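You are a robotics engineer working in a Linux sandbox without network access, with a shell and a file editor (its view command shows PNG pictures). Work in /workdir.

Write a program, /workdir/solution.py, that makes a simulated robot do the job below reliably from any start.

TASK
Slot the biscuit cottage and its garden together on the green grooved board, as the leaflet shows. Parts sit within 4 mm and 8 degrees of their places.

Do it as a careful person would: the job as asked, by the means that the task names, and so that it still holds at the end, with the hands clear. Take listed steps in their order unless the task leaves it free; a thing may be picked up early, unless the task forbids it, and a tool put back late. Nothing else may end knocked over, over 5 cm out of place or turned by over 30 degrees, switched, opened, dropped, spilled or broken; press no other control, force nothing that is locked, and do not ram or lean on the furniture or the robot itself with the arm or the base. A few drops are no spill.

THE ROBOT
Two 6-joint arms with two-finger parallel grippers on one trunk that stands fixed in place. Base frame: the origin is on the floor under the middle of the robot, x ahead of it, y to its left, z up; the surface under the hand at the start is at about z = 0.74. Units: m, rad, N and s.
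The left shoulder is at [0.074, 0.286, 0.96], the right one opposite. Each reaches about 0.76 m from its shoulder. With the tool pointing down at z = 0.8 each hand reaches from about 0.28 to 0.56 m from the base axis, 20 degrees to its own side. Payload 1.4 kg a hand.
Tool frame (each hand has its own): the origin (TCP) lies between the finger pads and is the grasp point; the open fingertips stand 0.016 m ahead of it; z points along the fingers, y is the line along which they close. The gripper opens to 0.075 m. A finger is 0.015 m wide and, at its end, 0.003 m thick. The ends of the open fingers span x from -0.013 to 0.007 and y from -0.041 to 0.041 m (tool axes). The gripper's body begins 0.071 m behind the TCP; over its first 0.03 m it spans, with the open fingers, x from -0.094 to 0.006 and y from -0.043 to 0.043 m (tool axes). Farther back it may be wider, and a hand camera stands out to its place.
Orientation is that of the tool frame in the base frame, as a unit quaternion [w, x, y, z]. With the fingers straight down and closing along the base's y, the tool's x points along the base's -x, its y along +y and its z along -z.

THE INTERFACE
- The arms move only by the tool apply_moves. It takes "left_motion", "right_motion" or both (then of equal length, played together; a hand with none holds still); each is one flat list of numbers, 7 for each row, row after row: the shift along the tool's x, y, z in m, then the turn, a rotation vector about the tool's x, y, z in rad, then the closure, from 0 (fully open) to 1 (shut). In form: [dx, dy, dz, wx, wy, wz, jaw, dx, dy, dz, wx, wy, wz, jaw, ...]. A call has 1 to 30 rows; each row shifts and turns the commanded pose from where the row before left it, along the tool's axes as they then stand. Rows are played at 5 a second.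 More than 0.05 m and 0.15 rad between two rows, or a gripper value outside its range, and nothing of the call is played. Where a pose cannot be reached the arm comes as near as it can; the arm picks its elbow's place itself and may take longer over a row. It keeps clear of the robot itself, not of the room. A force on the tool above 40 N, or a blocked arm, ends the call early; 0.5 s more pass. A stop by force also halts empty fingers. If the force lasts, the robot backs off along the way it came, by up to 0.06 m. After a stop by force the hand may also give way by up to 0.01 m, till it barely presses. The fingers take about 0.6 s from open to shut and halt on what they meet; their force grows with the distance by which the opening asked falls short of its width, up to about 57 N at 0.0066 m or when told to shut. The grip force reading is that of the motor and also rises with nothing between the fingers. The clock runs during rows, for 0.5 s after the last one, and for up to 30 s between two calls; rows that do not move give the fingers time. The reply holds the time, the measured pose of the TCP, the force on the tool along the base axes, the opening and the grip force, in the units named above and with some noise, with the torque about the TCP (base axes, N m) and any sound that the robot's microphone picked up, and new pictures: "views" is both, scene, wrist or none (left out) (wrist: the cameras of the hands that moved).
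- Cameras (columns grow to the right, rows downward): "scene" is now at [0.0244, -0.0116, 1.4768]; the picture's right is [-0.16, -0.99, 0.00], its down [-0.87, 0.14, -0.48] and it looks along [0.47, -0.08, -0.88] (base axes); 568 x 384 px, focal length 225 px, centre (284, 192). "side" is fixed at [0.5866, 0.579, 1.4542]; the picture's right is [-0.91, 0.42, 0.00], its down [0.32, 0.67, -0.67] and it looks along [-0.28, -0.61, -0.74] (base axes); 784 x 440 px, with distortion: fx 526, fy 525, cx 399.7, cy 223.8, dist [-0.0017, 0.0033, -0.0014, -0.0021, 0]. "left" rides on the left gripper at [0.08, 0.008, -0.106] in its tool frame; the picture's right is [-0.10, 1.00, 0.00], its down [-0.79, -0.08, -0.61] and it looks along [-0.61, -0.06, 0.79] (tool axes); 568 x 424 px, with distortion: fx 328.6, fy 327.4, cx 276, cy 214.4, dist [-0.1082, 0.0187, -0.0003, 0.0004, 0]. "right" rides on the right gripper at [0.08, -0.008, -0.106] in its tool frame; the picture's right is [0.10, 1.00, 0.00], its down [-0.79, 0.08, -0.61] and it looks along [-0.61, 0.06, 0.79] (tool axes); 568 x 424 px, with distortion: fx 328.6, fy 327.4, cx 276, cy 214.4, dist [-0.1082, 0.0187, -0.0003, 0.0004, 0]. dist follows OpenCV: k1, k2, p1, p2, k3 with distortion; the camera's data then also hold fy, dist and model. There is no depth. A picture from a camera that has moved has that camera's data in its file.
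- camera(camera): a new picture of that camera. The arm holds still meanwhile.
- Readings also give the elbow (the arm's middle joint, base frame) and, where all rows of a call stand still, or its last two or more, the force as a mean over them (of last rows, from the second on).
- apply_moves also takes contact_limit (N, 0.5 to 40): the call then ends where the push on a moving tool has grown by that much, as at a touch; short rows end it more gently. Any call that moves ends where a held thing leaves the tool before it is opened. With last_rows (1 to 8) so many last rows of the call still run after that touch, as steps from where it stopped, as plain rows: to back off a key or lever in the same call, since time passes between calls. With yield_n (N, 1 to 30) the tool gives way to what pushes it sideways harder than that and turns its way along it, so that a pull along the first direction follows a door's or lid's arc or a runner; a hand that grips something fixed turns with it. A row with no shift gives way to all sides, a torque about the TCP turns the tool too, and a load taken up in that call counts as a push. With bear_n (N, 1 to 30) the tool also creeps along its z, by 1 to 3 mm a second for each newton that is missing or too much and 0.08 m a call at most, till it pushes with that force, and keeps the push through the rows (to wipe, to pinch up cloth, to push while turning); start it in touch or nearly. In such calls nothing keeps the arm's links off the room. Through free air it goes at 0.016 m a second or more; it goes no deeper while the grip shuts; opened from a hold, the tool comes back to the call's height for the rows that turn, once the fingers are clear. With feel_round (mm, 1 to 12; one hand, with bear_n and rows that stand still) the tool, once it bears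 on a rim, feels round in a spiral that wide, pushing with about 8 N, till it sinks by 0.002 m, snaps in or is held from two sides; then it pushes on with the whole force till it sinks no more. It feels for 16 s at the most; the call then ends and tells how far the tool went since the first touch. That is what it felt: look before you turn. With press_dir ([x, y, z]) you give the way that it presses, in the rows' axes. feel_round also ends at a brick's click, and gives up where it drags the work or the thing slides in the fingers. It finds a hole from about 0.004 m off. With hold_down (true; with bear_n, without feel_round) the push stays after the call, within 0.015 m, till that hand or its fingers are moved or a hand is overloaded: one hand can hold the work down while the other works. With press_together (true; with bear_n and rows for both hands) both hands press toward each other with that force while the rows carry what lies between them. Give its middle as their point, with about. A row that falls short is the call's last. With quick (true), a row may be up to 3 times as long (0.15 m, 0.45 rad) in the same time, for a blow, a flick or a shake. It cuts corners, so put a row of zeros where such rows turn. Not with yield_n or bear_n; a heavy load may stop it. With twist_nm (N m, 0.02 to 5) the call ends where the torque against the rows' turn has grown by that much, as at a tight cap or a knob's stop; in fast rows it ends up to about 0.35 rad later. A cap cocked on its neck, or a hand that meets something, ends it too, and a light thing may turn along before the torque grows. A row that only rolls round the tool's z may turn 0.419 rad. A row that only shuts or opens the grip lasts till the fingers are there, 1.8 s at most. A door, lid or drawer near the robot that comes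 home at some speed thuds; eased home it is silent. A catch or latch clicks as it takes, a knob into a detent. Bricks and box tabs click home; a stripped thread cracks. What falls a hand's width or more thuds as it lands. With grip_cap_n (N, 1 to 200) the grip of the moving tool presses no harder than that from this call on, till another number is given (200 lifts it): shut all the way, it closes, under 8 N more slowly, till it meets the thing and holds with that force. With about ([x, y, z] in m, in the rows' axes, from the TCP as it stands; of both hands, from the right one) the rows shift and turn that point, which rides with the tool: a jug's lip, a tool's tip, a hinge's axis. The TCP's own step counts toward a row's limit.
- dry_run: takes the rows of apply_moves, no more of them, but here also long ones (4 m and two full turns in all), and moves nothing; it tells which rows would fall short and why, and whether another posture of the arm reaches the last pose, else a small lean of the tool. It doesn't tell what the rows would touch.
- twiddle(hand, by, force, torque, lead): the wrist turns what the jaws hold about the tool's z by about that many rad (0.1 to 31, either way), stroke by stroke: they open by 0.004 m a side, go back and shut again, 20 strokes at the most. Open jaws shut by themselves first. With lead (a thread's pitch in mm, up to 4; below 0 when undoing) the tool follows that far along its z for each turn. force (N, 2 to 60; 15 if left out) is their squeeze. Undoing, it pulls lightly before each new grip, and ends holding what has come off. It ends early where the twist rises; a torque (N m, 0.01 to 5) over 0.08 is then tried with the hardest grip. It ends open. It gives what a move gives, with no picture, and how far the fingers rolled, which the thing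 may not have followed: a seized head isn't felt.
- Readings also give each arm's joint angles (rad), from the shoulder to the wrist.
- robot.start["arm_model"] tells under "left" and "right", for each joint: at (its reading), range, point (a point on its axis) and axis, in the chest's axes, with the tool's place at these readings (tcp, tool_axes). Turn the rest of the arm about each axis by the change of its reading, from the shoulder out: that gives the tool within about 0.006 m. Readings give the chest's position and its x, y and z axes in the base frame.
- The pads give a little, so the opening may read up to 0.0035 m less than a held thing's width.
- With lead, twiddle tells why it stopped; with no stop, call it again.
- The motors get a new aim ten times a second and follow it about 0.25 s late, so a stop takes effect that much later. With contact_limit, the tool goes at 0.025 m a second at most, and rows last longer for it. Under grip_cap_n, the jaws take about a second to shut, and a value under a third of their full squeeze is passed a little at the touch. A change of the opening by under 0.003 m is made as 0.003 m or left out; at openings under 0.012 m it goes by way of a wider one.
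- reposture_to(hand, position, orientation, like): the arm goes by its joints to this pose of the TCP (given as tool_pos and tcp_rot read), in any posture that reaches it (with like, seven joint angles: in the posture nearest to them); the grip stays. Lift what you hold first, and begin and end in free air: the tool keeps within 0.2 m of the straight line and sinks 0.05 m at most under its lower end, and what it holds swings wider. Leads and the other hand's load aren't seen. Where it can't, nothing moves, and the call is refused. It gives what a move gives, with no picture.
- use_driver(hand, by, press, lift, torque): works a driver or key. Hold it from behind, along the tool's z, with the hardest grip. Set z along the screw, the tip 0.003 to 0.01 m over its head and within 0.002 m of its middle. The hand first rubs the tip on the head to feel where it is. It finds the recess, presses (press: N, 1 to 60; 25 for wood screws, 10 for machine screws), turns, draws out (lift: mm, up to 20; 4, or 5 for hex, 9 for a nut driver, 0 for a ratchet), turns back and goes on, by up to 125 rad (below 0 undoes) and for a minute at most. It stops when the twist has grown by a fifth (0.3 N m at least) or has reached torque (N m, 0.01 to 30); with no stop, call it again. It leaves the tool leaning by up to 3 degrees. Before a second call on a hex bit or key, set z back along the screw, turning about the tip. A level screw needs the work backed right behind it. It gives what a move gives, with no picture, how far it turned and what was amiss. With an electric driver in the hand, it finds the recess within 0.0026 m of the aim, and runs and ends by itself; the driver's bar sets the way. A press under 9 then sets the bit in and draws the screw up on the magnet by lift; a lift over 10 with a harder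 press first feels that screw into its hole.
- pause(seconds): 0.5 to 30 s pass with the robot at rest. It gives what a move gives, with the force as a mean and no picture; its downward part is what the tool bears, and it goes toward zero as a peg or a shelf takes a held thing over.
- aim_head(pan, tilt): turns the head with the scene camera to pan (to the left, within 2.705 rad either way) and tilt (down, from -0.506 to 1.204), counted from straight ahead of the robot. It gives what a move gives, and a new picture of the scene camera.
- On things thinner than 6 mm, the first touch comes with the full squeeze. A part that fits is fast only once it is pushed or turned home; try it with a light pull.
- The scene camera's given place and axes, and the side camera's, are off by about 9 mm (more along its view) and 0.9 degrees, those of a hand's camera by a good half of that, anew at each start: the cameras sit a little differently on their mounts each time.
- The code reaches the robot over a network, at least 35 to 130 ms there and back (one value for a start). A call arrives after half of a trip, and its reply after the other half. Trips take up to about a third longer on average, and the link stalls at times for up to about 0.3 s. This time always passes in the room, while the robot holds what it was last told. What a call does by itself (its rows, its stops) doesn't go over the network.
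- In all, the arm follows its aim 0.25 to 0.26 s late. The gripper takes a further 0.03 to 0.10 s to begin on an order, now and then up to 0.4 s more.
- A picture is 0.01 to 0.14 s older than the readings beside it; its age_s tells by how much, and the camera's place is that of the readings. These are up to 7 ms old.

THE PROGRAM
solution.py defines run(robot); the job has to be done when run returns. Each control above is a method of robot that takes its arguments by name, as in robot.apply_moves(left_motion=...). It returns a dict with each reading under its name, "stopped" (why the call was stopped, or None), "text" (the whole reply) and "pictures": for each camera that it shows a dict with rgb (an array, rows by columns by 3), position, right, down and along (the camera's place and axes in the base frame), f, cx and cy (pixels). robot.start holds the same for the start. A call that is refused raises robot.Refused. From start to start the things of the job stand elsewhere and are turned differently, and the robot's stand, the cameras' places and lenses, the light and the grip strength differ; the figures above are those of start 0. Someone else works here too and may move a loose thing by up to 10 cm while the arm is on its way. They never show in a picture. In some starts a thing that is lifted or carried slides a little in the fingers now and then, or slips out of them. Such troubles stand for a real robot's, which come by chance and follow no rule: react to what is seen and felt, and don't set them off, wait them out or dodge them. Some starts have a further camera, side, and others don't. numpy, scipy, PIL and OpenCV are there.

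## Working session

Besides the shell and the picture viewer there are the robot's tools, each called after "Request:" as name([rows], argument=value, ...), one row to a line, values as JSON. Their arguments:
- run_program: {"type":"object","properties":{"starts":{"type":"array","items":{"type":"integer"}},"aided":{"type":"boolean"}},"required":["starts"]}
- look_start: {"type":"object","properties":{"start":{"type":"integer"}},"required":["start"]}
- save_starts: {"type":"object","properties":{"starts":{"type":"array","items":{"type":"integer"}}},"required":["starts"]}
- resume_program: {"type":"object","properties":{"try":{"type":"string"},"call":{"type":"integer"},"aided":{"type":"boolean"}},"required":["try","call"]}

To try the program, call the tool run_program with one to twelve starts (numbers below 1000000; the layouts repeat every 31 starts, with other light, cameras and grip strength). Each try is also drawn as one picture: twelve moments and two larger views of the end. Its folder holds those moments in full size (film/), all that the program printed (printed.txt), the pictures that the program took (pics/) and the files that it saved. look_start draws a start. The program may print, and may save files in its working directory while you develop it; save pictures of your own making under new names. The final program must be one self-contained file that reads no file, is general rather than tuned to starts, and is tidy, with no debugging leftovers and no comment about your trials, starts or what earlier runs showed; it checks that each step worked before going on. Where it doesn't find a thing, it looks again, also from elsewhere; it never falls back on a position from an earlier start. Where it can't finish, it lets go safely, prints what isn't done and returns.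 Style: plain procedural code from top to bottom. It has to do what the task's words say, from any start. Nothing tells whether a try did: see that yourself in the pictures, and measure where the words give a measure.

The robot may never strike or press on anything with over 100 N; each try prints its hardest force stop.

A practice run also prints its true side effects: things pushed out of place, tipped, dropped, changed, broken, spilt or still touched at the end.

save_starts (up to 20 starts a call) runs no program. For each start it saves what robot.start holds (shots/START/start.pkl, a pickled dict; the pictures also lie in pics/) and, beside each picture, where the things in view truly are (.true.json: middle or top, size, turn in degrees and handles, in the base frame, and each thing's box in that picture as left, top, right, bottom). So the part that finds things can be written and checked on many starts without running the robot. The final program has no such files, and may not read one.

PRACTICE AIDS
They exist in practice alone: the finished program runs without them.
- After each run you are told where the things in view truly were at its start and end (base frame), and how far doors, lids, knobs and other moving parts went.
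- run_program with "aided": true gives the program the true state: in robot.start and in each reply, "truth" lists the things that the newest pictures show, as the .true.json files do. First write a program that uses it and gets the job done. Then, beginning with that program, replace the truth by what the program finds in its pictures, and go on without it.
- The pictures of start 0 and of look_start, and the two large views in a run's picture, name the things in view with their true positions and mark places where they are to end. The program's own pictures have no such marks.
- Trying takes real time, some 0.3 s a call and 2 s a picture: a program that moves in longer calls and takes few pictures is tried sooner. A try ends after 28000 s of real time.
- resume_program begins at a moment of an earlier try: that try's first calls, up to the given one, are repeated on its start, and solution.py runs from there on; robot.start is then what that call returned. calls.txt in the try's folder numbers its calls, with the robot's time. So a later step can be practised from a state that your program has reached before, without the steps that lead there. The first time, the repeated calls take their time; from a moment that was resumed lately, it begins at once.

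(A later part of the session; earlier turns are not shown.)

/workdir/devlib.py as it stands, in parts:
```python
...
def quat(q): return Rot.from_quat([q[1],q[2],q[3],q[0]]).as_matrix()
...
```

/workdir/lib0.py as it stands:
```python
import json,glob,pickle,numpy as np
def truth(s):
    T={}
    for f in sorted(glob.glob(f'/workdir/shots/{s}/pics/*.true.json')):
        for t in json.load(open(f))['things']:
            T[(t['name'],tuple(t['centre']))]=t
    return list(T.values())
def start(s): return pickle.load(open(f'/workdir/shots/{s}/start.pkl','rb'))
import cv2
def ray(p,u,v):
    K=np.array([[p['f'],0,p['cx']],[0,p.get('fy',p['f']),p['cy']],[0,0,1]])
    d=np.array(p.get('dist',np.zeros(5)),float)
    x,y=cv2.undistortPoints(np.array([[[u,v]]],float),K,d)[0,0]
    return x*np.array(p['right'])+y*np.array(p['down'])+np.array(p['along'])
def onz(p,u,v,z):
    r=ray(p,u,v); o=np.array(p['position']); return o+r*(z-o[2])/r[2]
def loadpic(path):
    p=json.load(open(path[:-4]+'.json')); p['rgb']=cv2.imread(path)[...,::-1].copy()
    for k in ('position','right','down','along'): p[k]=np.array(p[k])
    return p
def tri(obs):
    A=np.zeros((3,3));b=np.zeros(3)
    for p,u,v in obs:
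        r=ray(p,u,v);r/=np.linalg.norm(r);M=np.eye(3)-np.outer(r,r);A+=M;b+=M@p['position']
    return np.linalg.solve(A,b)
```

View /workdir/v/a.png

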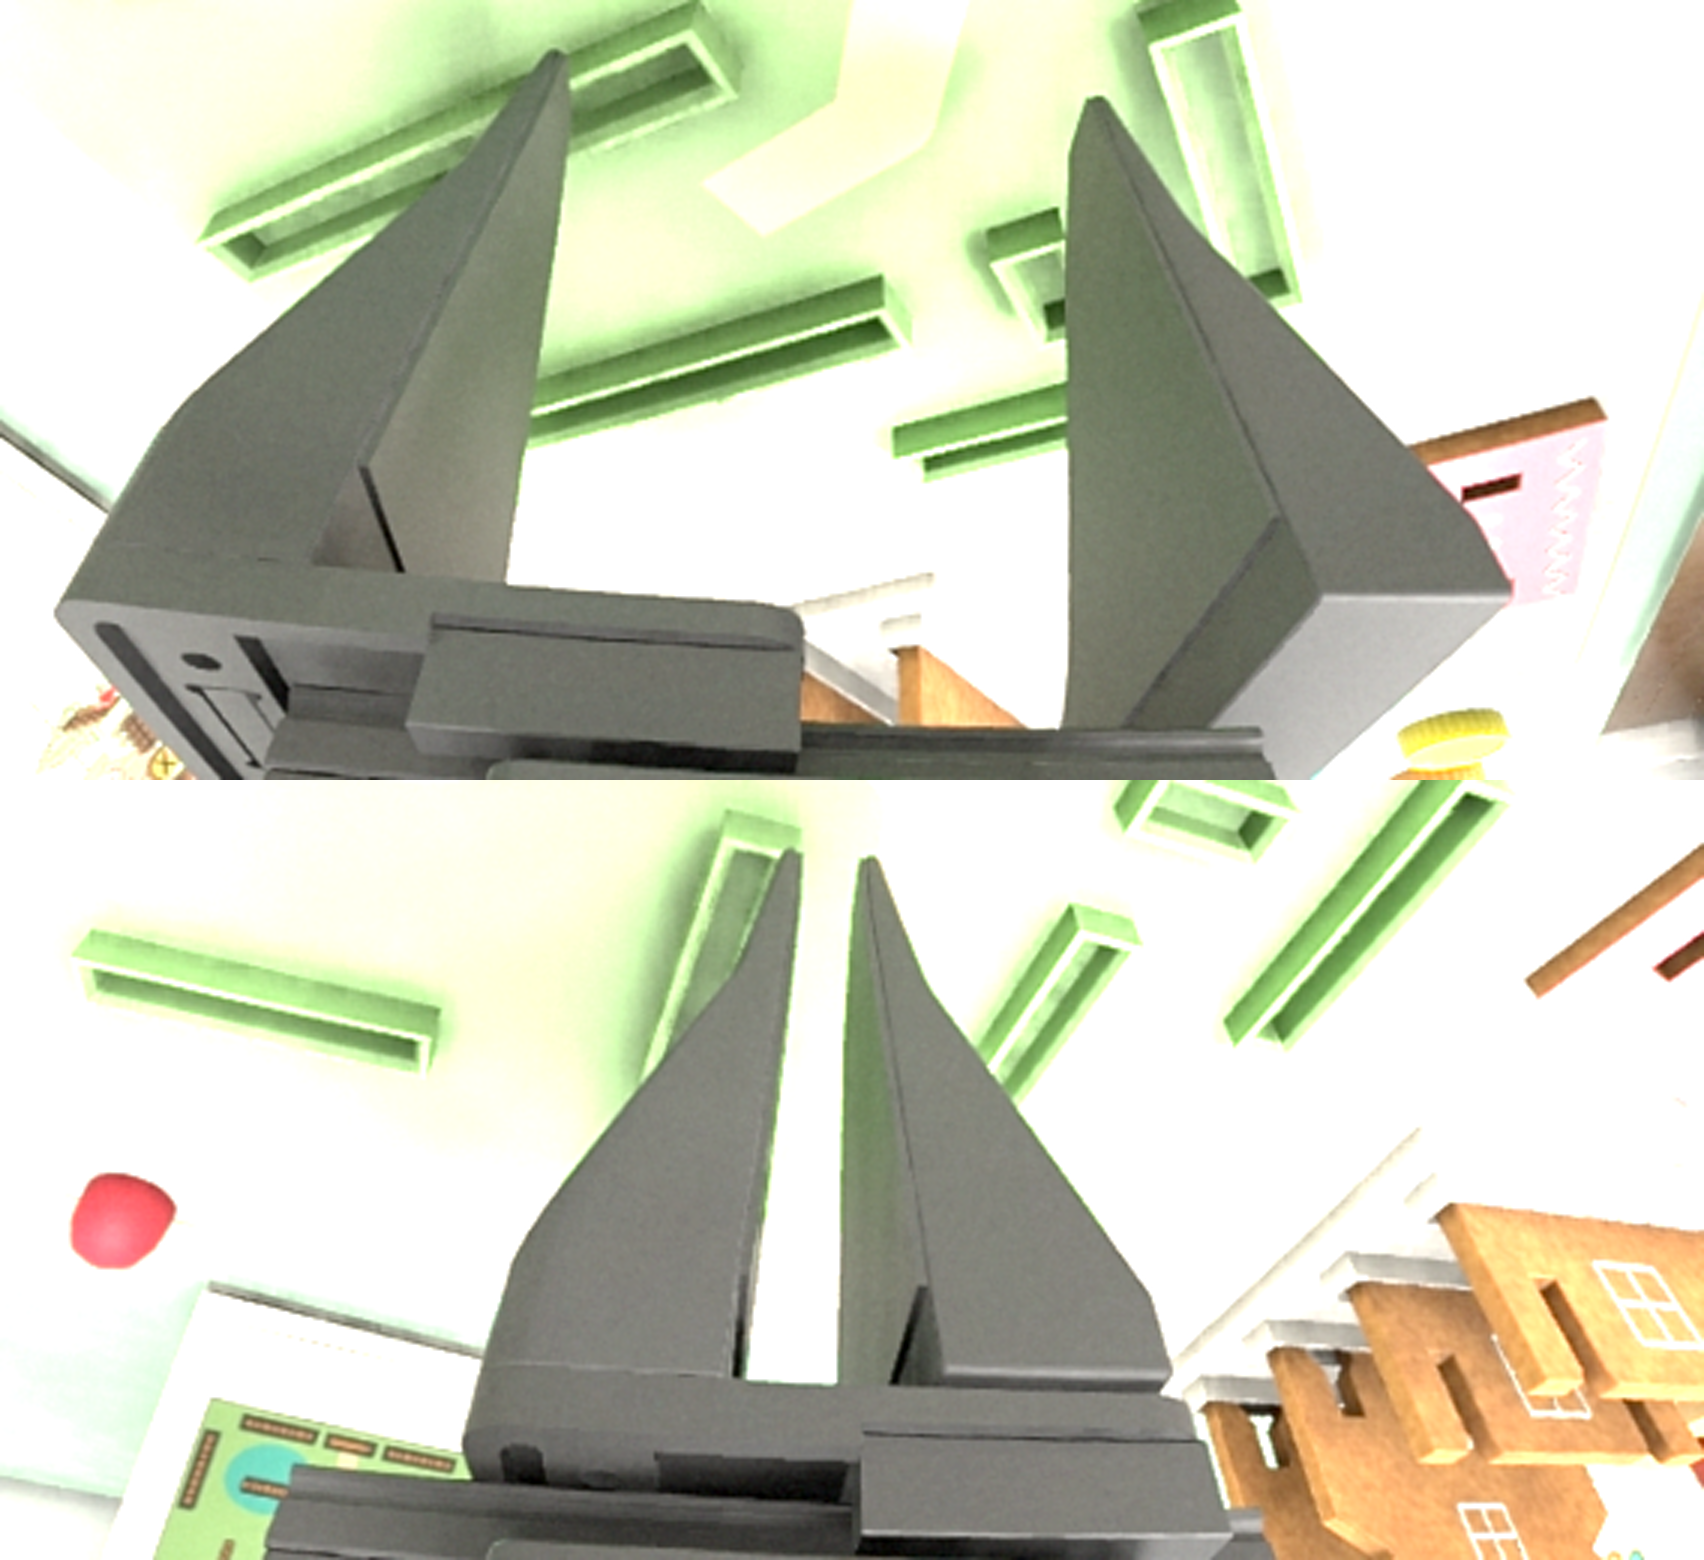

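```bash
cd /workdir; cat > fing0.py <<'E'
from lib0 import *
from devlib import quat
L=pickle.load(open('runs/006_start5/log.pkl','rb'))
def toolcam(r,h):
    p=r['pictures'][h];R=quat(r[h+'_tcp_rot']);q=dict(p)
    q['position']=R.T@(p['position']-r[h+'_tool_pos'])
    for k in ('right','down','along'): q[k]=R.T@p[k]
    return q
for h in ('left','right'):
  A=np.array([[toolcam(start(s),h)[k] for k in ('position','right','down','along')] for s in range(31)])
  print(h,A.mean(0).round(5).tolist(),A.std(0).max(1))
c=toolcam(L[16],'right')
def ob(X,Y,side):
    w=.0749 if Y<780 else .008; Y%=780
    q=dict(c); q['position']=c['position']-[0,side*w/2,0]
    if side<0:
        for k in ('position','right','down','along'): q[k]=q[k]*[1,-1,1]
    return q,(X+.5)/3-.5,(Y+.5)/3-.5+164
for n,l,r in [('tip',[(557,50),(792,850)],[(1098,98),(868,858)]),('k1',[(738,970)],[(1185,218),(930,990)]),('k2',[(180,408),(515,1262)],[(1473,520),(1150,1298)]),('corner',[],[(1508,592),(1170,1372)]),('notch',[(365,465),(745,1275)],[(1278,517),(925,1287)]),('inner',[],[(1320,595),(945,1368)]),('far',[(570,100)],[(1072,155)])]:
    print(n,[(tri([ob(*a,s) for a in pts])*1000).round(1) for s,pts in ((-1,l),(1,r)) if len(pts)>1],(tri([ob(*a,-1) for a in l]+[ob(*a,1) for a in r])*1000).round(1))
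def ony(o,y):
    r=ray(*o);p=o[0]['position'];return ((p+r*(y-p[1])/r[1])*1000).round(1)
print([ony(ob(*a,1),0) for a in [(1072,155),(1068,400),(1070,640),(1063,725),(1278,517),(1125,725)]])
print([ony(ob(*a,-1),0) for a in [(570,100),(535,370),(508,580)]])
E
python3 fing0.py
```

```text
left [[0.07962, 0.00784, -0.10584], [-0.09736, 0.99525, -0.00017], [-0.78701, -0.07708, -0.6121], [-0.60921, -0.05946, 0.79078]] [0.00033444 0.00132579 0.00123094 0.00126495]
right [[0.07947, -0.00787, -0.10586], [0.0977, 0.99521, -0.00015], [-0.78723, 0.07717, -0.61184], [-0.6089, 0.0599, 0.79099]] [0.00053562 0.00128191 0.00101651 0.00131358]
tip [array([ 2.3,  1.2, 12.5]), array([ 3.1,  1.5, 10.4])] [ 3.3  1.3 10.6]
k1 [array([ -0.2,   9. , -12.3])] [  2.6   7.5 -15.4]
k2 [array([ -1. ,  24.6, -52.4]), array([  1.8,  25.6, -56.8])] [  3.9  23.3 -56.9]
corner [array([  1.4,  25.8, -64. ])] [  1.4  25.8 -64. ]
notch [array([  2.7,   3.5, -56.8]), array([  2.4,   4.5, -56.9])] [  3.4   3.7 -57.4]
inner [array([  2.7,   5.5, -64.9])] [  2.7   5.5 -64.9]
far [] [-1.3 -2.3  3.9]
[array([-6.9,  0. ,  9.6]), array([-30.2,   0. , -17.9]), array([-47.8,   0. , -44.8]), array([-56.6,   0. , -52.7]), array([  9.4,   0. , -61.3]), array([-34.6,   0. , -61.3])]
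[array([-6.5,  0. , 13. ]), array([-29.8,   0. , -18.7]), array([-44.6,   0. , -41.9])]
```

```bash
mkdir -p /workdir/src; cd /workdir; cat > src/a_head.py <<'E'
"""Slots the biscuit cottage and its garden together on the grooved board."""
import cv2
import numpy as np
from scipy.spatial import ConvexHull
from scipy.spatial.transform import Rotation

MM = 0.001
DEG = np.pi / 180
TABLE_Z = 0.74
HANDS = ("left", "right")


# ---------------------------------------------------------------- poses (4 x 4)

def shift(x=0.0, y=0.0, z=0.0):
    pose = np.eye(4)
    pose[:3, 3] = x, y, z
    return pose


def turn(x=0.0, y=0.0, z=0.0):
    pose = np.eye(4)
    pose[:3, :3] = cv2.Rodrigues(np.array([x, y, z], float))[0]
    return pose


def from_six(six):
    return shift(*six[:3]) @ turn(*six[3:])


def to_six(pose):
    return np.r_[pose[:3, 3], Rotation.from_matrix(pose[:3, :3]).as_rotvec()]


def inv(pose):
    back = np.eye(4)
    back[:3, :3] = pose[:3, :3].T
    back[:3, 3] = -pose[:3, :3].T @ pose[:3, 3]
    return back


def carry(pose, points):
    return points @ pose[:3, :3].T + pose[:3, 3]


def unit(vectors):
    return vectors / np.maximum(np.linalg.norm(vectors, axis=-1, keepdims=True), 1e-12)


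E
cat > src/b_solids.py <<'E'
# ---------------------------------------------------------------- solids

PAINTS = {
    "mat": (215, 210, 200), "rack": (205, 204, 200), "lawn": (140, 185, 115),
    "rail": (165, 215, 135), "pond": (65, 175, 170), "path": (230, 212, 175),
    "biscuit": (170, 105, 55), "leaf": (115, 160, 60), "fir": (45, 105, 60),
    "red": (190, 45, 45), "yellow": (205, 175, 55), "pink": (228, 140, 155),
    "finger": (55, 55, 55),
}
PAINT = {name: i for i, name in enumerate(PAINTS)}
RGB = np.array(list(PAINTS.values()), float)
UPRIGHT = turn(x=90 * DEG)


def rectangle(x, y, length, width):
    return np.array([(-1, -1), (1, -1), (1, 1), (-1, 1)]) * (length / 2, width / 2) + (x, y)


def ellipse(x, y, a, b, count=36):
    angle = np.arange(count) * 2 * np.pi / count
    return np.c_[x + a * np.cos(angle), y + b * np.sin(angle)]


def mirrored(half):
    """The whole outline from its right half, listed from the foot to the top."""
    half = np.array(half, float)
    return np.r_[half, half[half[:, 0] > 0][::-1] * (-1, 1)]


def spaced(a, b, step):
    count = max(1, round(np.linalg.norm(b - a) / step))
    return a + (b - a) * ((np.arange(count)[:, None] + 0.5) / count)


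def prism(loops, low, high, face, side, frame=np.eye(4), step=3.0, traced=True):
    """An outline (anticlockwise, then holes clockwise; mm) drawn out from low to high."""
    loops = [np.array(loop, float) * MM for loop in loops]
    low, high = low * MM, high * MM
    a = np.concatenate(loops)
    b = np.concatenate([np.roll(loop, -1, 0) for loop in loops])
    way = unit(b - a)
    before = unit(a - np.concatenate([np.roll(loop, 1, 0) for loop in loops]))
    lines = []
    for i in range(len(a) if traced else 0):
        lines.append((np.r_[a[i], high], np.r_[b[i], high]))
        if high - low > MM:
            lines.append((np.r_[a[i], low], np.r_[b[i], low]))
            if way[i] @ before[i] < 0.85:
                lines.append((np.r_[a[i], low], np.r_[a[i], high]))
    runs = [spaced(p, q, step * MM) for p, q in lines]
    tangents = [np.tile(unit(q - p), (len(run), 1)) for run, (p, q) in zip(runs, lines)]
    none = [np.zeros((0, 3))]
    return {"frame": frame, "a": a, "b": b, "out": np.c_[way[:, 1], -way[:, 0]],
            "box": np.array([np.r_[a.min(0), low], np.r_[a.max(0), high]]),
            "face": PAINT[face], "side": PAINT[side],
            "points": carry(frame, np.concatenate(runs + none)),
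            "tangents": np.concatenate(tangents + none) @ frame[:3, :3].T}


def lump(corners, paint):
    """The convex body round these corners (mm)."""
    corners = np.array(corners, float) * MM
    planes = np.unique(ConvexHull(corners).equations.round(7), axis=0)
    return {"frame": np.eye(4), "planes": planes, "face": PAINT[paint],
            "box": np.array([corners.min(0), corners.max(0)]),
            "points": np.zeros((0, 3)), "tangents": np.zeros((0, 3))}


def within_outline(solid, uv):
    a, b = solid["a"], solid["b"]
    u, v = uv[:, :1], uv[:, 1:2]
    slope = (b[:, 0] - a[:, 0]) / (b[:, 1] - a[:, 1] + 1e-15)
    crossed = ((a[:, 1] > v) != (b[:, 1] > v)) & (u < a[:, 0] + (v - a[:, 1]) * slope)
    return crossed.sum(1) % 2 == 1


def hit_prism(solid, eye, rays):
    a, b, out = solid["a"], solid["b"], solid["out"]
    low, high = solid["box"][:, 2]
    front = ((eye[:2] - a) * out).sum(1)
    rate = rays[:, :2] @ out.T
    far = -front / np.minimum(rate, -1e-12)
    along = ((eye[:2] - a) * (b - a)).sum(1) + far * (rays[:, :2] @ (b - a).T)
    level = eye[2] + far * rays[:, 2:]
    met = (front > 0) & (along >= 0) & (along <= ((b - a) ** 2).sum(1)) & (level >= low) & (level <= high)
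    far = np.where(met & (rate < 0), far, np.inf)
    normal = np.c_[out[far.argmin(1)], np.zeros(len(rays))]
    far = far.min(1)
    paint = np.full(len(rays), solid["side"])
    if not low <= eye[2] <= high:
        cap = (np.clip(eye[2], low, high) - eye[2]) / rays[:, 2]
        met = (cap > 0) & within_outline(solid, eye[:2] + cap[:, None] * rays[:, :2])
        far[met], paint[met], normal[met] = cap[met], solid["face"], (0, 0, np.sign(eye[2] - high))
    return far, paint, normal


def hit_lump(solid, eye, rays):
    planes = solid["planes"]
    rate = rays @ planes[:, :3].T + 1e-15
    far = -(planes[:, :3] @ eye + planes[:, 3]) / rate
    enter = np.where(rate < 0, far, -np.inf)
    leave = np.where(rate > 0, far, np.inf).min(1)
    far = np.where((enter.max(1) < leave) & (leave > 0), enter.max(1), np.inf)
    return far, np.full(len(rays), solid["face"]), planes[enter.argmax(1), :3]


def cast(bodies, eye, rays):
    """Distance, paint, surface normal and body number of what each ray meets first."""
    far = np.where(rays[:, 2] < 0, (TABLE_Z - 0.01 - eye[2]) / np.minimum(rays[:, 2], -1e-9), 9.0)
    paint = np.full(len(rays), PAINT["mat"])
    normal = np.tile((0.0, 0.0, 1.0), (len(rays), 1))
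    owner = np.full(len(rays), -1)
    for number, body in enumerate(bodies):
        for solid in body["solids"]:
            frame = body["pose"] @ solid["frame"]
            start = carry(inv(frame), eye)
            to_middle = frame[:3, :3] @ (solid["box"].mean(0) - start)
            radius = np.linalg.norm(solid["box"][1] - solid["box"][0]) / 2
            near = np.flatnonzero(to_middle @ to_middle - (rays @ to_middle) ** 2 < radius ** 2)
            local = rays[near] @ frame[:3, :3] + 1e-15
            slabs = (solid["box"][:, None] + [[[-1e-6]], [[1e-6]]] - start) / local
            inside = slabs.min(0).max(1) < slabs.max(0).min(1)
            if inside.any():
                near = near[inside]
                t, p, n = (hit_lump if "planes" in solid else hit_prism)(solid, start, local[inside])
                first = t < far[near]
                near = near[first]
                far[near], paint[near], owner[near] = t[first], p[first], number
                normal[near] = n[first] @ frame[:3, :3].T
    return far, paint, normal, owner


E
cat > src/d_vision.py <<'E'
# ---------------------------------------------------------------- fitting shapes to pictures

LOG_AXES = np.array([[1 / 3, 1, 0.5], [1 / 3, -1, 0.5], [1 / 3, 0, -1]])


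def tones(rgb):
    """Log brightness and two log colour ratios; a colour cast only adds to them."""
    return np.log(np.asarray(rgb, np.float32) + 8) @ LOG_AXES.astype(np.float32)


def make_view(picture):
    pose = np.eye(4)
    axes = np.c_[picture["right"], picture["down"], picture["along"]]
    pose[:3, :3], pose[:3, 3] = Rotation.from_matrix(axes).as_matrix(), picture["position"]
    rgb = cv2.GaussianBlur(picture["rgb"].astype(np.float32), (0, 0), 0.6)
    return {"pose": pose, "rgb": rgb, "tones": tones(rgb),
            "focal": np.array([picture["f"], picture.get("fy", picture["f"])]),
            "centre": np.array([picture["cx"], picture["cy"]]) - 0.5,
            "dist": np.array(picture.get("dist", np.zeros(5)), float)}


def project(view, points):
    """Pixels of these points; those behind the camera or far aside land outside the picture."""
    local = carry(inv(view["pose"]), points)
    x, y = np.clip(local[:, :2] / np.maximum(local[:, 2:], 1e-6), -2, 2).T
    k1, k2, p1, p2, k3 = view["dist"]
    r2 = x * x + y * y
    gain = 1 + r2 * (k1 + r2 * (k2 + r2 * k3))
    bent = np.c_[x * gain + 2 * p1 * x * y + p2 * (r2 + 2 * x * x),
                 y * gain + 2 * p2 * x * y + p1 * (r2 + 2 * y * y)]
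    return np.where(local[:, 2:] > 0.01, bent * view["focal"] + view["centre"], -1e4)


def rays_through(view, pixels):
    flat = (np.asarray(pixels, float) - view["centre"]) / view["focal"]
    flat = cv2.undistortPoints(flat.reshape(-1, 1, 2), np.eye(3), view["dist"])[:, 0]
    return unit(np.c_[flat, np.ones(len(flat))]) @ view["pose"][:3, :3].T


def in_picture(view, pixels, border):
    size = view["rgb"].shape[1::-1]
    return ((pixels > border) & (pixels < np.array(size) - 1 - border)).all(-1)


def sample(image, pixels):
    pixels = pixels.astype(np.float32)
    return cv2.remap(image, pixels[..., 0], pixels[..., 1], cv2.INTER_LINEAR, borderMode=cv2.BORDER_REPLICATE)


def visible_edges(view, movers, others):
    """Points on the movers' edges that the camera can see, with the change of tone across each."""
    solids = [(body["pose"], solid) for body in movers for solid in body["solids"]]
    points = np.concatenate([carry(pose, solid["points"]) for pose, solid in solids])
    tangents = np.concatenate([solid["tangents"] @ pose[:3, :3].T for pose, solid in solids])
    eye, bodies = view["pose"][:3, 3], movers + others
    index = np.flatnonzero(in_picture(view, project(view, points), 3))
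    reach = np.linalg.norm(points[index] - eye, axis=1)
    index = index[cast(bodies, eye, unit(points[index] - eye))[0] > reach - 0.3 * MM]
    if len(index) == 0:
        return None
    points, tangents = points[index], tangents[index]
    pixels = project(view, points)
    run = project(view, points + tangents * MM) - pixels
    across = unit(run)[:, ::-1] * (1, -1)
    _, paint, normal, _ = cast(bodies, eye, rays_through(view, np.r_[pixels - 1.3 * across, pixels + 1.3 * across]))
    shade = 0.62 + 0.38 * normal[:, 2:]
    before, after = np.split(tones(RGB[paint] * np.maximum(shade, 0.45)), 2)
    step = after - before
    slant = np.linalg.norm(np.cross(tangents, unit(points - eye)), axis=1)
    keep = (np.linalg.norm(step, axis=1) > 0.12) & (slant > 0.12)
    return {"index": index[keep], "points": points[keep], "across": across[keep], "step": step[keep],
            "weight": np.clip(np.linalg.norm(run[keep], axis=1) / 1.5, 0.15, 1)}


def edge_response(view, edges, pixels):
    """How well the picture shows each edge (first axis) at these pixels: about 1 for a clean match."""
    step = edges["step"]
    probe = step * (0.45, 1, 1)
    across = edges["across"][:, None]
    seen = sample(view["tones"], pixels + 1.3 * across) - sample(view["tones"], pixels - 1.3 * across)
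    match = (seen * probe[:, None]).sum(2) / np.maximum((step * probe).sum(1), 0.03)[:, None]
    scaled = np.sqrt((0.45, 1, 1))
    alike = (unit(seen * scaled) * unit(step * scaled)[:, None]).sum(2)
    return np.maximum(match, 0) * np.maximum(alike, 0) ** 2


def best_slide(view, edges, span):
    """The shift in the picture (pixels) under which most edges match."""
    edges = {key: value[::len(value) // 500 + 1] for key, value in edges.items()}
    line = np.arange(-span, span + 0.1, 1.5)
    slides = np.stack(np.meshgrid(line, line), -1).reshape(-1, 2)
    match = np.minimum(edge_response(view, edges, project(view, edges["points"])[:, None] + slides), 0.6)
    score = (edges["weight"] @ match).reshape(len(line), -1)
    score = cv2.GaussianBlur(score, (0, 0), 0.8).ravel() * (1 - 0.15 * (slides ** 2).sum(1) / span ** 2)
    return slides[score.argmax()]


def find_edges(view, edges, pixels, span):
    """The pixel of each edge in the picture, sought across it, and how clearly it shows."""
    offsets = np.arange(-span - 0.5, span + 0.6, 0.5)
    across = edges["across"][:, None]
    line = pixels[:, None] + offsets[:, None] * across
    match = edge_response(view, edges, line) * in_picture(view, line, 2)
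    peak = (match >= np.roll(match, 1, 1)) & (match >= np.roll(match, -1, 1))
    peak[:, [0, -1]] = False
    merit = peak * np.sqrt(np.minimum(match, 1.0)) * np.exp(-0.5 * (offsets / span) ** 2)
    rows, best = np.arange(len(line)), merit.argmax(1)
    clear = np.clip((match[rows, best] * peak[rows, best] - 0.12) / 0.35, 0, 1)
    near = np.arange(-1.5, 1.6, 0.25)
    line = line[rows, best][:, None] + near[:, None] * across
    slope = sample(view["rgb"], line + 0.6 * across) - sample(view["rgb"], line - 0.6 * across)
    slope = np.maximum((slope * unit(slope[:, 4:9].sum(1))[:, None]).sum(2), 0)
    top = np.maximum(slope - 0.7 * slope.max(1, keepdims=True), 0) + 1e-9
    return (line * top[..., None]).sum(1) / top.sum(1)[:, None], clear


def pixel_rates(view, points, across, frame):
    """How far each edge point moves across its edge (pixels) as its body moves in this frame."""
    pixels = project(view, points)
    pull = np.stack([((project(view, points + d) - pixels) * across).sum(1) for d in np.eye(3) * 1e-5], 1) / 1e-5
    return np.c_[pull, np.cross(points - frame[:3, 3], pull)] @ np.kron(np.eye(2), frame[:3, :3])


def fit(view, movers, others, frame, sigma, slide=0, spans=(6, 4, 2.5, 2)):
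    """The rigid motion that brings the movers onto the picture.

    sigma is how far they are expected to be off along and about the axes of frame. Returns the
    motion, the share of the edges that then match, and the uncertainty that is left."""
    stiffness = np.diag(1 / np.square(sigma))
    six, share, left, found = np.zeros(6), 0.0, np.array(sigma), None
    for number, span in enumerate(([None] if slide else []) + list(spans)):
        motion = frame @ from_six(six) @ inv(frame)
        edges = visible_edges(view, [dict(body, pose=motion @ body["pose"]) for body in movers], others)
        if edges is None or len(edges["points"]) < 6:
            return {"motion": np.eye(4), "share": 0.0, "count": 0, "sigma": np.array(sigma), "six": np.zeros(6)}
        pixels = project(view, edges["points"])
        if span is None:
            found, clear, spread = pixels + best_slide(view, edges, slide), np.full(len(pixels), 0.1), 50
        else:
            (found, clear), spread = find_edges(view, edges, pixels, span), span / 2.5
        home = carry(inv(motion), edges["points"])
        for _ in range(5):
            moved = frame @ from_six(six)
            points = carry(moved @ inv(frame), home)
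            miss = ((found - project(view, points)) * edges["across"]).sum(1)
            rates = pixel_rates(view, points, edges["across"], moved)
            weight = edges["weight"] * clear / (1 + (miss / spread) ** 2) ** 2
            normal = rates.T @ (rates * weight[:, None]) + stiffness
            six = six + np.linalg.solve(normal, rates.T @ (weight * miss) - stiffness @ six)
        share = edges["weight"] @ ((np.abs(miss) < 1.1) * (clear > 0.2)) / edges["weight"].sum()
        left = np.sqrt(np.diag(np.linalg.inv(normal)))
    return {"motion": frame @ from_six(six) @ inv(frame), "share": share, "count": len(miss), "sigma": left,
            "six": six, "dev": (edges, found, miss, weight)}


E
cat > core.py <<'E'
import glob
for _f in ('a_head','b_solids','c_shapes','d_vision'):
    import os
    if os.path.exists(f'/workdir/src/{_f}.py'): exec(compile(open(f'/workdir/src/{_f}.py').read(),f'/workdir/src/{_f}.py','exec'))
def draw(view,movers,others,res=None,z=3,crop=None,flip=True):
    im=cv2.resize(view['rgb'].clip(0,255).astype('u1')[...,::-1],None,fx=z,fy=z,interpolation=cv2.INTER_CUBIC)
    e=visible_edges(view,movers,others)
    if e is not None:
        px=project(view,e['points']); f,c=find_edges(view,e,px,2.5); m=((f-px)*e['across']).sum(1)
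        for p,a,cc,mm in zip(px,e['across'],c,m):
            t=np.array([a[1],-a[0]])*.7; col=(255,0,0) if cc>.2 and abs(mm)<1.1 else (255,0,255)
            cv2.line(im,tuple((((p-t+.5)*z-.5)*16).astype(int)),tuple((((p+t+.5)*z-.5)*16).astype(int)),col,1,cv2.LINE_AA,4)
    if flip: im=im[::-1,::-1]
    if crop is not None: im=im[crop[1]*z:crop[3]*z,crop[0]*z:crop[2]*z]
    return im
def toolpose(r,h):
    T=np.eye(4);q=r[h+'_tcp_rot'];T[:3,:3]=Rotation.from_quat([*q[1:],q[0]]).as_matrix();T[:3,3]=r[h+'_tool_pos'];return T
E
cat > boardfit.py <<'E'
from core import *
from lib0 import start,truth,pickle
P0=dict(t=4,h=14,W=15,lw=116,wl=-81,wr=-9,wy=34,lf=76,fx=132,fy=-42,gx=72,gy=-93,gxx=0,lg=52,tx=-85,ty=-54,lt=29,rx=62,ry=-36,lr=53,cx=84,cy=54,lc=80,px=67,py=-45,pa=42,pb=34,
 a0=-53.7,a1=-5.5,b0=-45.5,b1=-43.1,c0=-13.7,c1=-65.1,d0=-9,d1=-95,e0=9,e1=-93,f0=3.8,f1=-55.6,g0=-29.8,g1=-32.8,h0=-36.4,h1=-2.2,cu=0,cv=0)
def board(p):
    g=[(p['wl'],p['wy'],p['W'],p['lw']),(p['wr'],p['wy'],p['W'],p['lw']),(-p['fx'],p['fy'],p['W'],p['lf']),(p['fx'],p['fy'],p['W'],p['lf']),(-p['gx'],p['gy'],p['lf'],p['W']),(p['gx'],p['gy'],p['lf'],p['W']),(p['gxx'],p['gy'],p['lg'],p['W']),(p['tx'],p['ty'],p['lt'],p['W']),(p['rx'],p['ry'],p['lr'],p['W']),(p['cx'],p['cy'],p['lc'],p['W'])]
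    S=[prism([rectangle(0,0,290,215)],0,p['t'],'lawn','lawn',step=4.03)]+[prism([rectangle(*a)],p['t'],p['h'],'rail','lawn',step=4.03) for a in g]
    S+=[prism([ellipse(p['px'],p['py'],p['pa'],p['pb'],60)],p['t'],p['t']+.05,'pond','pond',step=4.03),prism([[(p[c+'0'],p[c+'1']) for c in 'abcdefgh']],p['t'],p['t']+.05,'path','path')]
    return S
FING=[(x,y,z) for x,ys,z in [(5,(0,3),15),(-8,(0,3),13),(5,(0,9),-14),(-31,(0,9),-16),(5,(0,27),-55),(-58,(0,27),-52),(6,(0,28),-70),(-70,(0,28),-70)] for y in ys]
def grip(r,h):
    T=toolpose(r,h);w=r[h+'_grip_width']
    return [dict(pose=T@shift(y=s*w/2),solids=[lump(np.array(FING)*(1,s,1),'finger')]) for s in (-1,1)]+[dict(pose=T,solids=[prism([rectangle(-44,0,100,120)],-100,-62,'finger','finger',traced=False)])]
if __name__=='__main__':
  import time
  L=pickle.load(open('runs/006_start5/log.pkl','rb'))
  p=dict(P0);S=board(p);V=[]
  for i,r in enumerate(L[:24]):
    if 'right' not in r.get('pictures',{}): continue
    b=[t for t in r['truth'] if t['name'].startswith('groo')][0]
    B=dict(pose=shift(*b['centre'][:2],.74)@turn(z=b['yaw']*DEG),solids=S)
    v=make_view(r['pictures']['right']);G=grip(r,'right');t0=time.time()
    f=fit(v,[B],G,v['pose'],[.008]*3+[.05]*3,slide=30,spans=(10,8,6,4,2.5,2))
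    print(i,round(f['share'],2),f['count'],(to_six(inv(v['pose'])@inv(f['motion'])@v['pose'])*([1e3]*3+[1/DEG]*3)).round(1),round(time.time()-t0,2))
    B['pose']=f['motion']@B['pose'];V.append((v,B,G))
  cv2.imwrite('v/a.png',np.vstack([draw(v,[B],G,crop=(0,60,568,424)) for v,B,G in (V[3],V[7])]))
E
python3 boardfit.py
```

```text
0 0.41 1045 [-7.2  6.3 19.   1.7  4.  -2.2] 0.23
2 0.74 573 [ -5.  -14.3  -0.1  -2.9   3.8  -2.3] 0.15
3 0.79 424 [ -4.4 -14.5  -0.8  -2.9   3.6  -2.5] 0.18
4 0.31 611 [-4.3 -7.5  2.5  0.1  3.  -1.6] 0.16
5 0.59 468 [ -4.7 -11.    1.2  -2.2   4.   -2.1] 0.13
6 0.16 322 [-3.2 -2.6 -1.3 -1.9  4.5 -0. ] 0.14
7 0.53 430 [ -5.4 -13.1   1.   -3.2   3.8  -3.1] 0.17
9 0.27 703 [-12.5   4.3  -0.1  -0.3   2.9  -2.4] 0.17
10 0.2 604 [-2.7  4.1 -5.9  0.8  1.6 -1.1] 0.15
12 0.78 745 [-15.3  -6.9  -6.3   1.    5.1  -2. ] 0.18
13 0.17 508 [-16.2  -8.1   0.7   0.2   4.2   2. ] 0.14
15 0.68 708 [ 0.2 -8.2  6.6 -3.1  1.7 -4.4] 0.19
16 0.56 543 [-1.6 -8.2  6.4 -2.9  1.8 -4.6] 0.15
18 0.6 970 [ -9.7 -14.1  -4.3  -1.5   5.2  -2.4] 0.24
19 0.56 765 [ -9.9 -11.7  -3.6  -1.2   5.1  -2.3] 0.19
21 0.5 756 [ -4.5 -11.6   1.   -2.7   3.9  -3.1] 0.19
22 0.5 725 [ -5.  -11.5   1.2  -2.7   3.9  -3.1] 0.19
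23 0.5 739 [ -4.8 -11.1   1.5  -2.6   3.9  -3.1] 0.19
```

View /workdir/v/a.png

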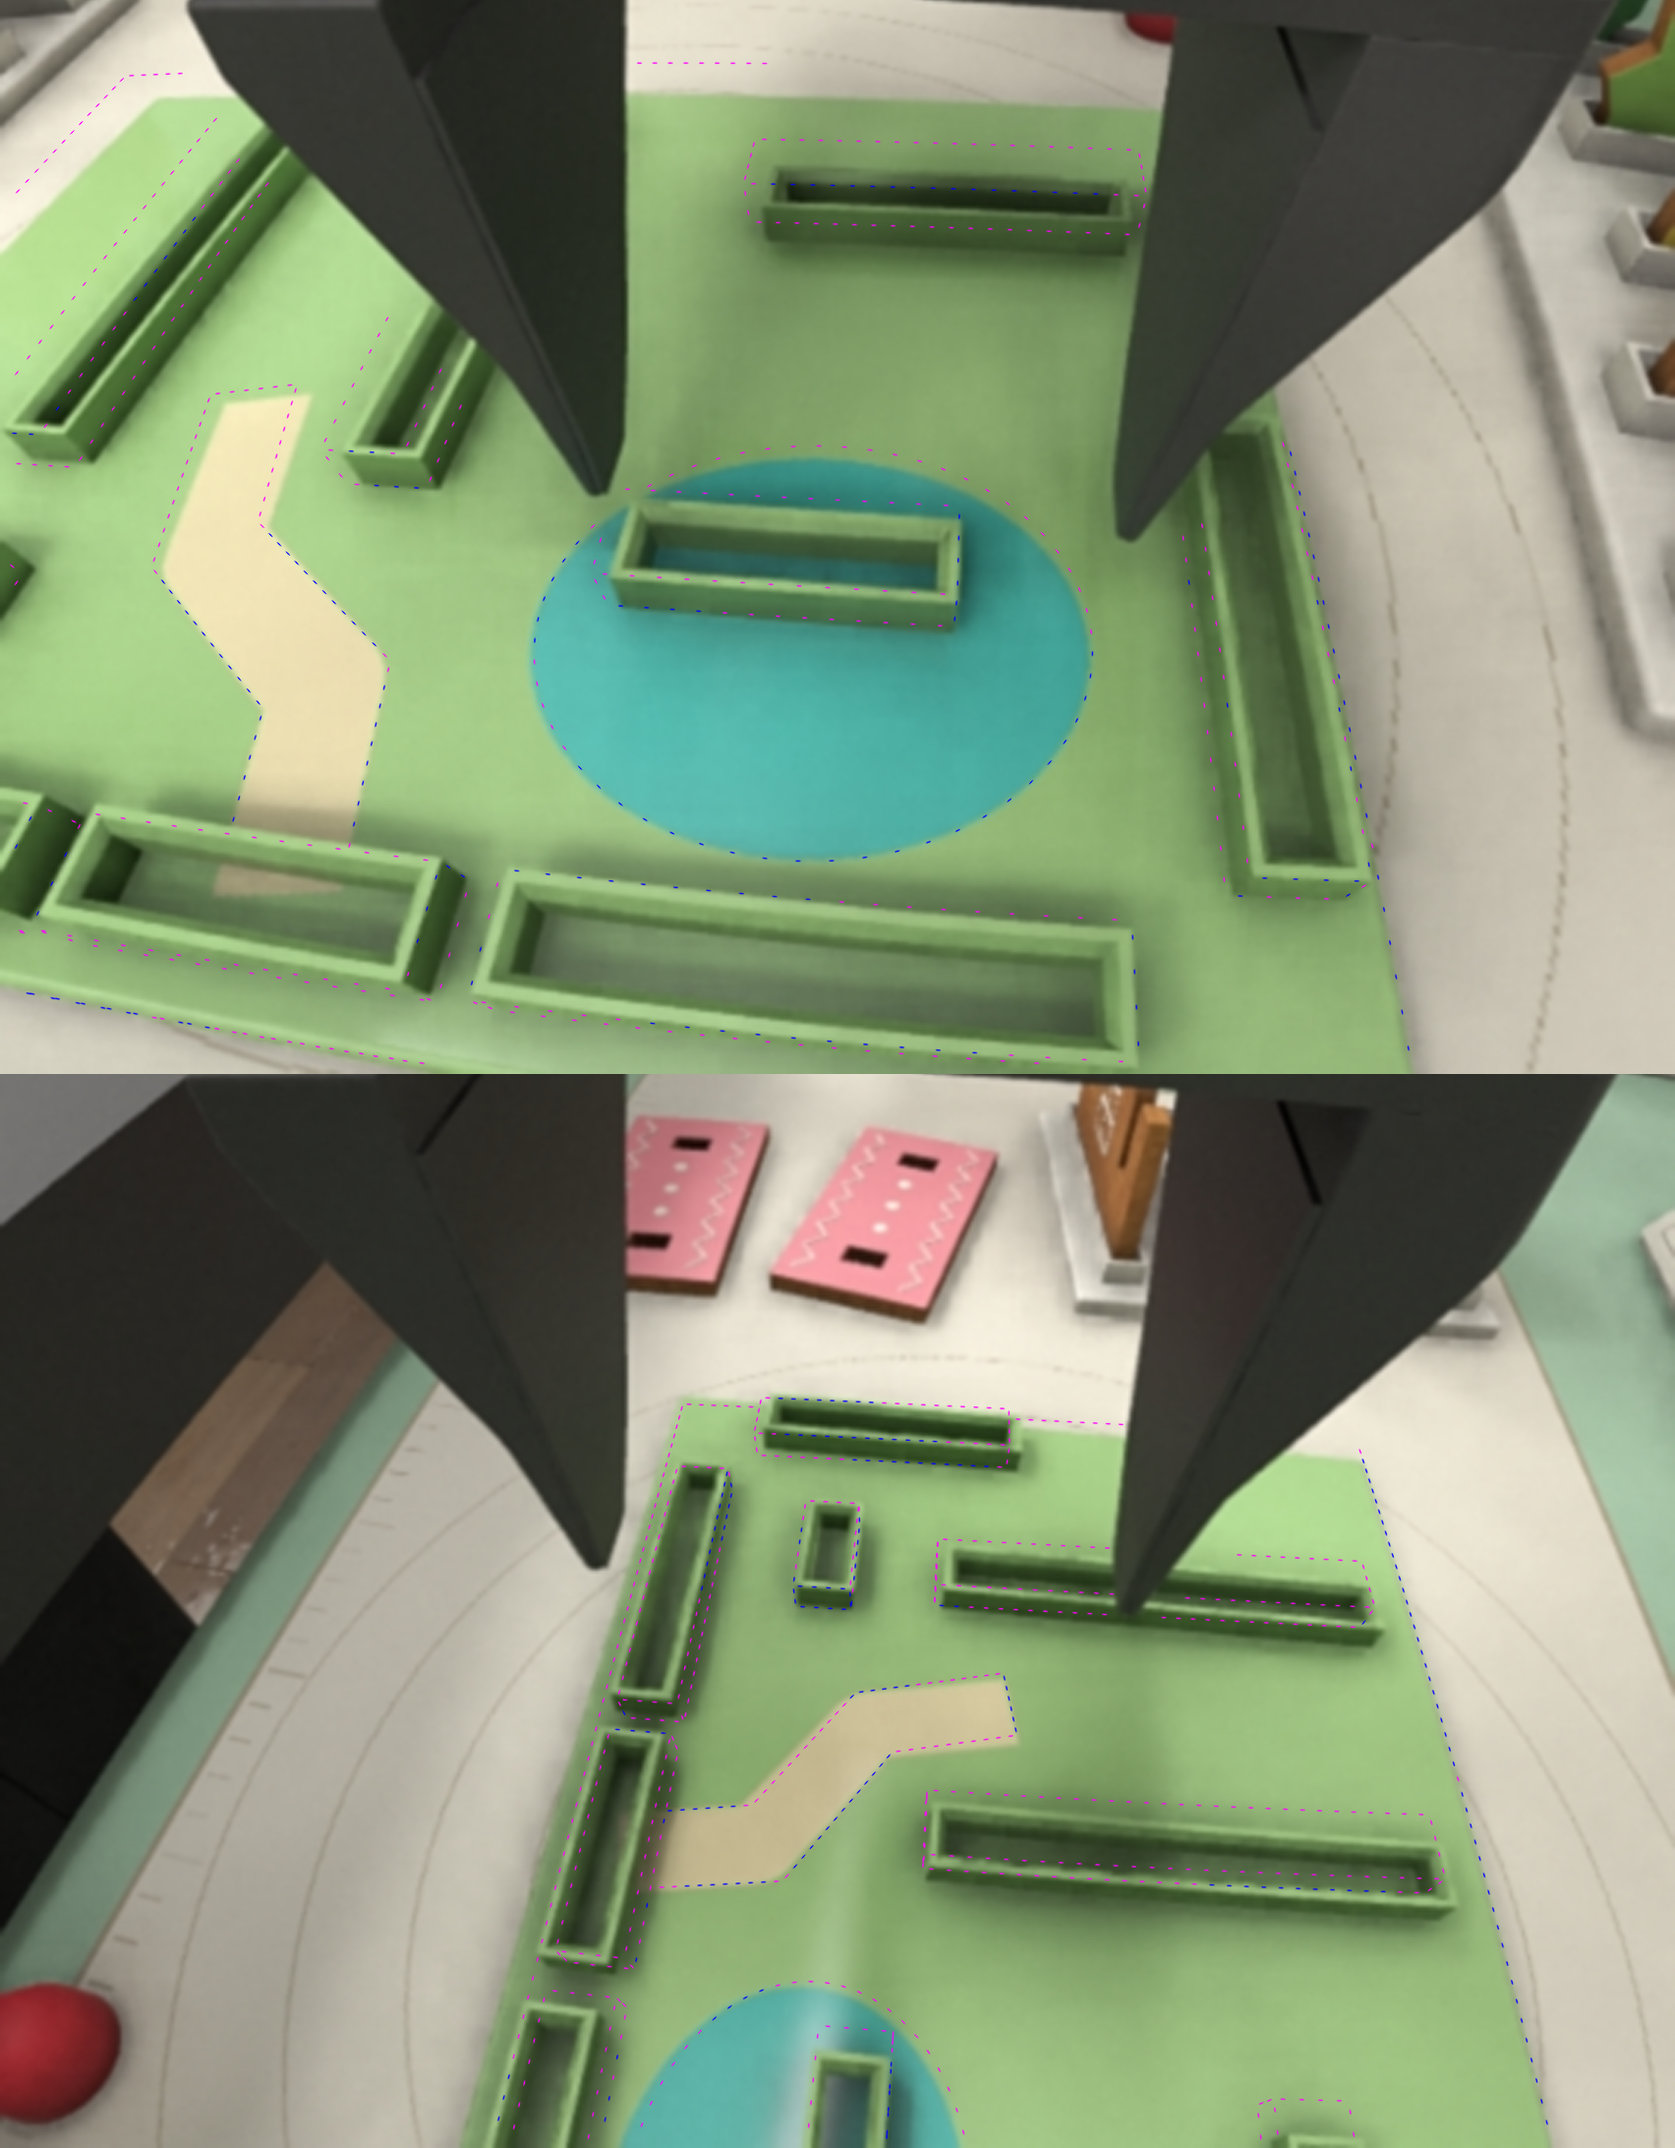

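```bash
cd /workdir; python3 - <<'E'
s=open('src/d_vision.py').read()
s=s.replace('''def edge_response(view, edges, pixels):
    """How well the picture shows each edge (first axis) at these pixels: about 1 for a clean match."""
    step = edges["step"]
    probe = step * (0.45, 1, 1)
    across = edges["across"][:, None]
    seen = sample(view["tones"], pixels + 1.3 * across) - sample(view["tones"], pixels - 1.3 * across)
    match = (seen * probe[:, None]).sum(2) / np.maximum((step * probe).sum(1), 0.03)[:, None]
    scaled = np.sqrt((0.45, 1, 1))
    alike = (unit(seen * scaled) * unit(step * scaled)[:, None]).sum(2)
    return np.maximum(match, 0) * np.maximum(alike, 0) ** 2
''','''def edge_response(view, edges, pixels, coarse):
    """How well the picture shows each edge (first axis) at these pixels: about 1 for a clean match.

    A coarse search goes mostly by colour, which shadows and parallel creases do not imitate."""
    scale = np.array([0.15 if coarse else 0.67, 1, 1], np.float32)
    across = edges["across"][:, None] * (2.0 if coarse else 1.3)
    seen = (sample(view["tones"], pixels + across) - sample(view["tones"], pixels - across)) * scale
    step = edges["step"] * scale
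    match = (seen * step[:, None]).sum(2) / np.maximum((step * step).sum(1), 0.03)[:, None]
    alike = (unit(seen) * unit(step)[:, None]).sum(2)
    return np.maximum(match, 0) * np.maximum(alike, 0) ** (4 if coarse else 2)
''')
s=s.replace('''def visible_edges(view, movers, others):''','''def visible_edges(view, movers, others, coarse=False):''')
s=s.replace('''    keep = (np.linalg.norm(step, axis=1) > 0.12) & (slant > 0.12)
''','''    contrast = np.linalg.norm(step[:, 1:], axis=1) - 0.08 if coarse else np.linalg.norm(step, axis=1)
    keep = (contrast > 0.12) & (slant > 0.12)
''')
s=s.replace('''project(view, edges["points"])[:, None] + slides), 0.6)''','''project(view, edges["points"])[:, None] + slides, True), 0.6)''')
s=s.replace('''match = edge_response(view, edges, line) *''','''match = edge_response(view, edges, line, span > 5) *''')
s=s.replace('''for body in movers], others)
        if edges''','''for body in movers], others,
                              coarse=span is None or span > 5)
        if edges''')
s=s.replace('spans=(6, 4, 2.5, 2)','spans=(8, 4, 2.5, 2)').replace('span / 2.5\n','span / 2\n')
open('src/d_vision.py','w').write(s)
E
cat > boardba.py <<'E'
from boardfit import *
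import time
L=pickle.load(open('runs/006_start5/log.pkl','rb'))
p=dict(P0);S=board(p);V=[]
items=[(r,'right',[t for t in r['truth'] if t['name'].startswith('groo')][0]) for r in L[:24] if 'right' in r.get('pictures',{})]
for s in range(31):
    b=[t for t in truth(s) if t['name'].startswith('groo')][0]
    items+=[(start(s),h,b) for h in HANDS]
out=[]
for r,h,b in items:
    B=dict(pose=shift(*b['centre'][:2],.74)@turn(z=b['yaw']*DEG),solids=S)
    v=make_view(r['pictures'][h]);G=grip(r,h)
    f=fit(v,[B],G,v['pose'],[.008]*3+[.05]*3,slide=40,spans=(30,20,12,8,4,2.5,2))
    out.append((round(float(f['share']),2),f['count']))
    B['pose']=f['motion']@B['pose']
    if f['share']>.45 and f['count']>400:V.append((v,B,G))
print(out,len(V))
keys=[k for k in p if k not in('d1','e1')]
pts=lambda S:np.concatenate([s['points'] for s in S])
for it in range(6):
    S=board(p);X=pts(S);dX=np.stack([(pts(board({**p,k:p[k]+1e-5}))-X)/1e-5 for k in keys],2)
    H=np.eye(len(keys))*1.;g=np.zeros(len(keys));sh=[];rm=[]
    for n,(v,B,G) in enumerate(V):
        B['solids']=S
        f=fit(v,[B],G,v['pose'],[.008]*3+[.05]*3,spans=(3,2.5));B['pose']=f['motion']@B['pose']
        e,found,miss,w=f['dev'];P=carry(B['pose'],X[e['index']]);w=w*(3 if n<16 else 1)
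        J=pixel_rates(v,P,e['across'],B['pose']);A=np.einsum('ni,nik->nk',J[:,:3],dX[e['index']])
        A[:,keys.index('cu')]=e['across'][:,0];A[:,keys.index('cv')]=e['across'][:,1]
        JJ=np.linalg.inv(J.T@(J*w[:,None]));JA=J.T@(A*w[:,None])
        H+=A.T@(A*w[:,None])-JA.T@JJ@JA;g+=A.T@(w*miss)-JA.T@JJ@(J.T@(w*miss));sh.append(f['share']);rm.append(np.sqrt(w@miss**2/w.sum()))
    for k in('cu','cv'):H[keys.index(k),keys.index(k)]+=1e6
    d=np.linalg.solve(H,g)
    for k,x in zip(keys,d):p[k]+=x
    print(np.mean(sh),np.mean(rm),np.abs(d).max())
print({k:round(float(x),2) for k,x in p.items()})
E
time python3 boardba.py
```

```text
[(0.67, 1048), (0.74, 573), (0.8, 423), (0.46, 636), (0.59, 470), (0.72, 227), (0.53, 429), (0.69, 685), (0.55, 576), (0.79, 744), (0.68, 513), (0.68, 708), (0.57, 542), (0.6, 970), (0.56, 764), (0.49, 757), (0.48, 727), (0.51, 738), (0.76, 992), (0.76, 821), (0.77, 967), (0.76, 1019), (0.62, 1086), (0.7, 1179), (0.87, 176), (0.74, 739), (0.59, 889), (0.72, 968), (0.72, 1019), (0.67, 1048), (0.76, 953), (0.0, 0), (0.72, 302), (0.34, 500), (0.65, 923), (0.55, 831), (0.8, 634), (0.69, 879), (0.66, 1078), (0.68, 1076), (0.64, 926), (0.54, 494), (0.65, 1042), (0.7, 1112), (0.64, 994), (0.62, 1088), (0.68, 990), (0.65, 1037), (0.71, 1052), (0.66, 1095), (0.65, 1027), (0.59, 1031), (0.6, 934), (0.61, 1051), (0.0, 0), (0.63, 679), (0.84, 338), (0.55, 692), (0.61, 1026), (0.66, 977), (0.67, 1124), (0.63, 1192), (0.69, 325), (0.72, 995), (0.61, 864), (0.67, 948), (0.69, 920), (0.71, 1119), (0.66, 1066), (0.66, 1020), (0.0, 0), (0.75, 979), (0.77, 1023), (0.72, 996), (0.66, 1135), (0.65, 864), (0.63, 980), (0.6, 888), (0.67, 980), (0.56, 1013)] 71
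0.6599236790139137 0.5014309351843973 1.5051256691695956
0.7549311165238918 0.347873796090749 0.5354812192945889
0.7590660226950655 0.3274236145496152 0.21473890106531673
0.7616181200528355 0.32735042191182323 0.18593741740016895
0.7625016657832661 0.32865565972861127 0.15764334397992222
0.7641242891512269 0.33269358750490413 0.1782039486170991
{'t': 3.68, 'h': 12.57, 'W': 14.67, 'lw': 115.33, 'wl': -81.22, 'wr': -8.99, 'wy': 35.47, 'lf': 75.41, 'fx': 132.26, 'fy': -39.68, 'gx': 72.11, 'gy': -91.8, 'gxx': 0.02, 'lg': 51.53, 'tx': -85.2, 'ty': -52.67, 'lt': 29.26, 'rx': 62.17, 'ry': -34.63, 'lr': 51.4, 'cx': 84.45, 'cy': 55.57, 'lc': 79.85, 'px': 65.54, 'py': -43.67, 'pa': 42.29, 'pb': 33.58, 'a0': -54.14, 'a1': -5.56, 'b0': -45.75, 'b1': -43.69, 'c0': -14.21, 'c1': -65.19, 'd0': -8.57, 'd1': -95.0, 'e0': 9.91, 'e1': -93.0, 'f0': 2.34, 'f1': -54.65, 'g0': -30.01, 'g1': -32.64, 'h0': -36.65, 'h1': -1.74, 'cu': 0.0, 'cv': 0.0}
real	0m32.317s
user	0m52.250s
sys	0m1.531s
```

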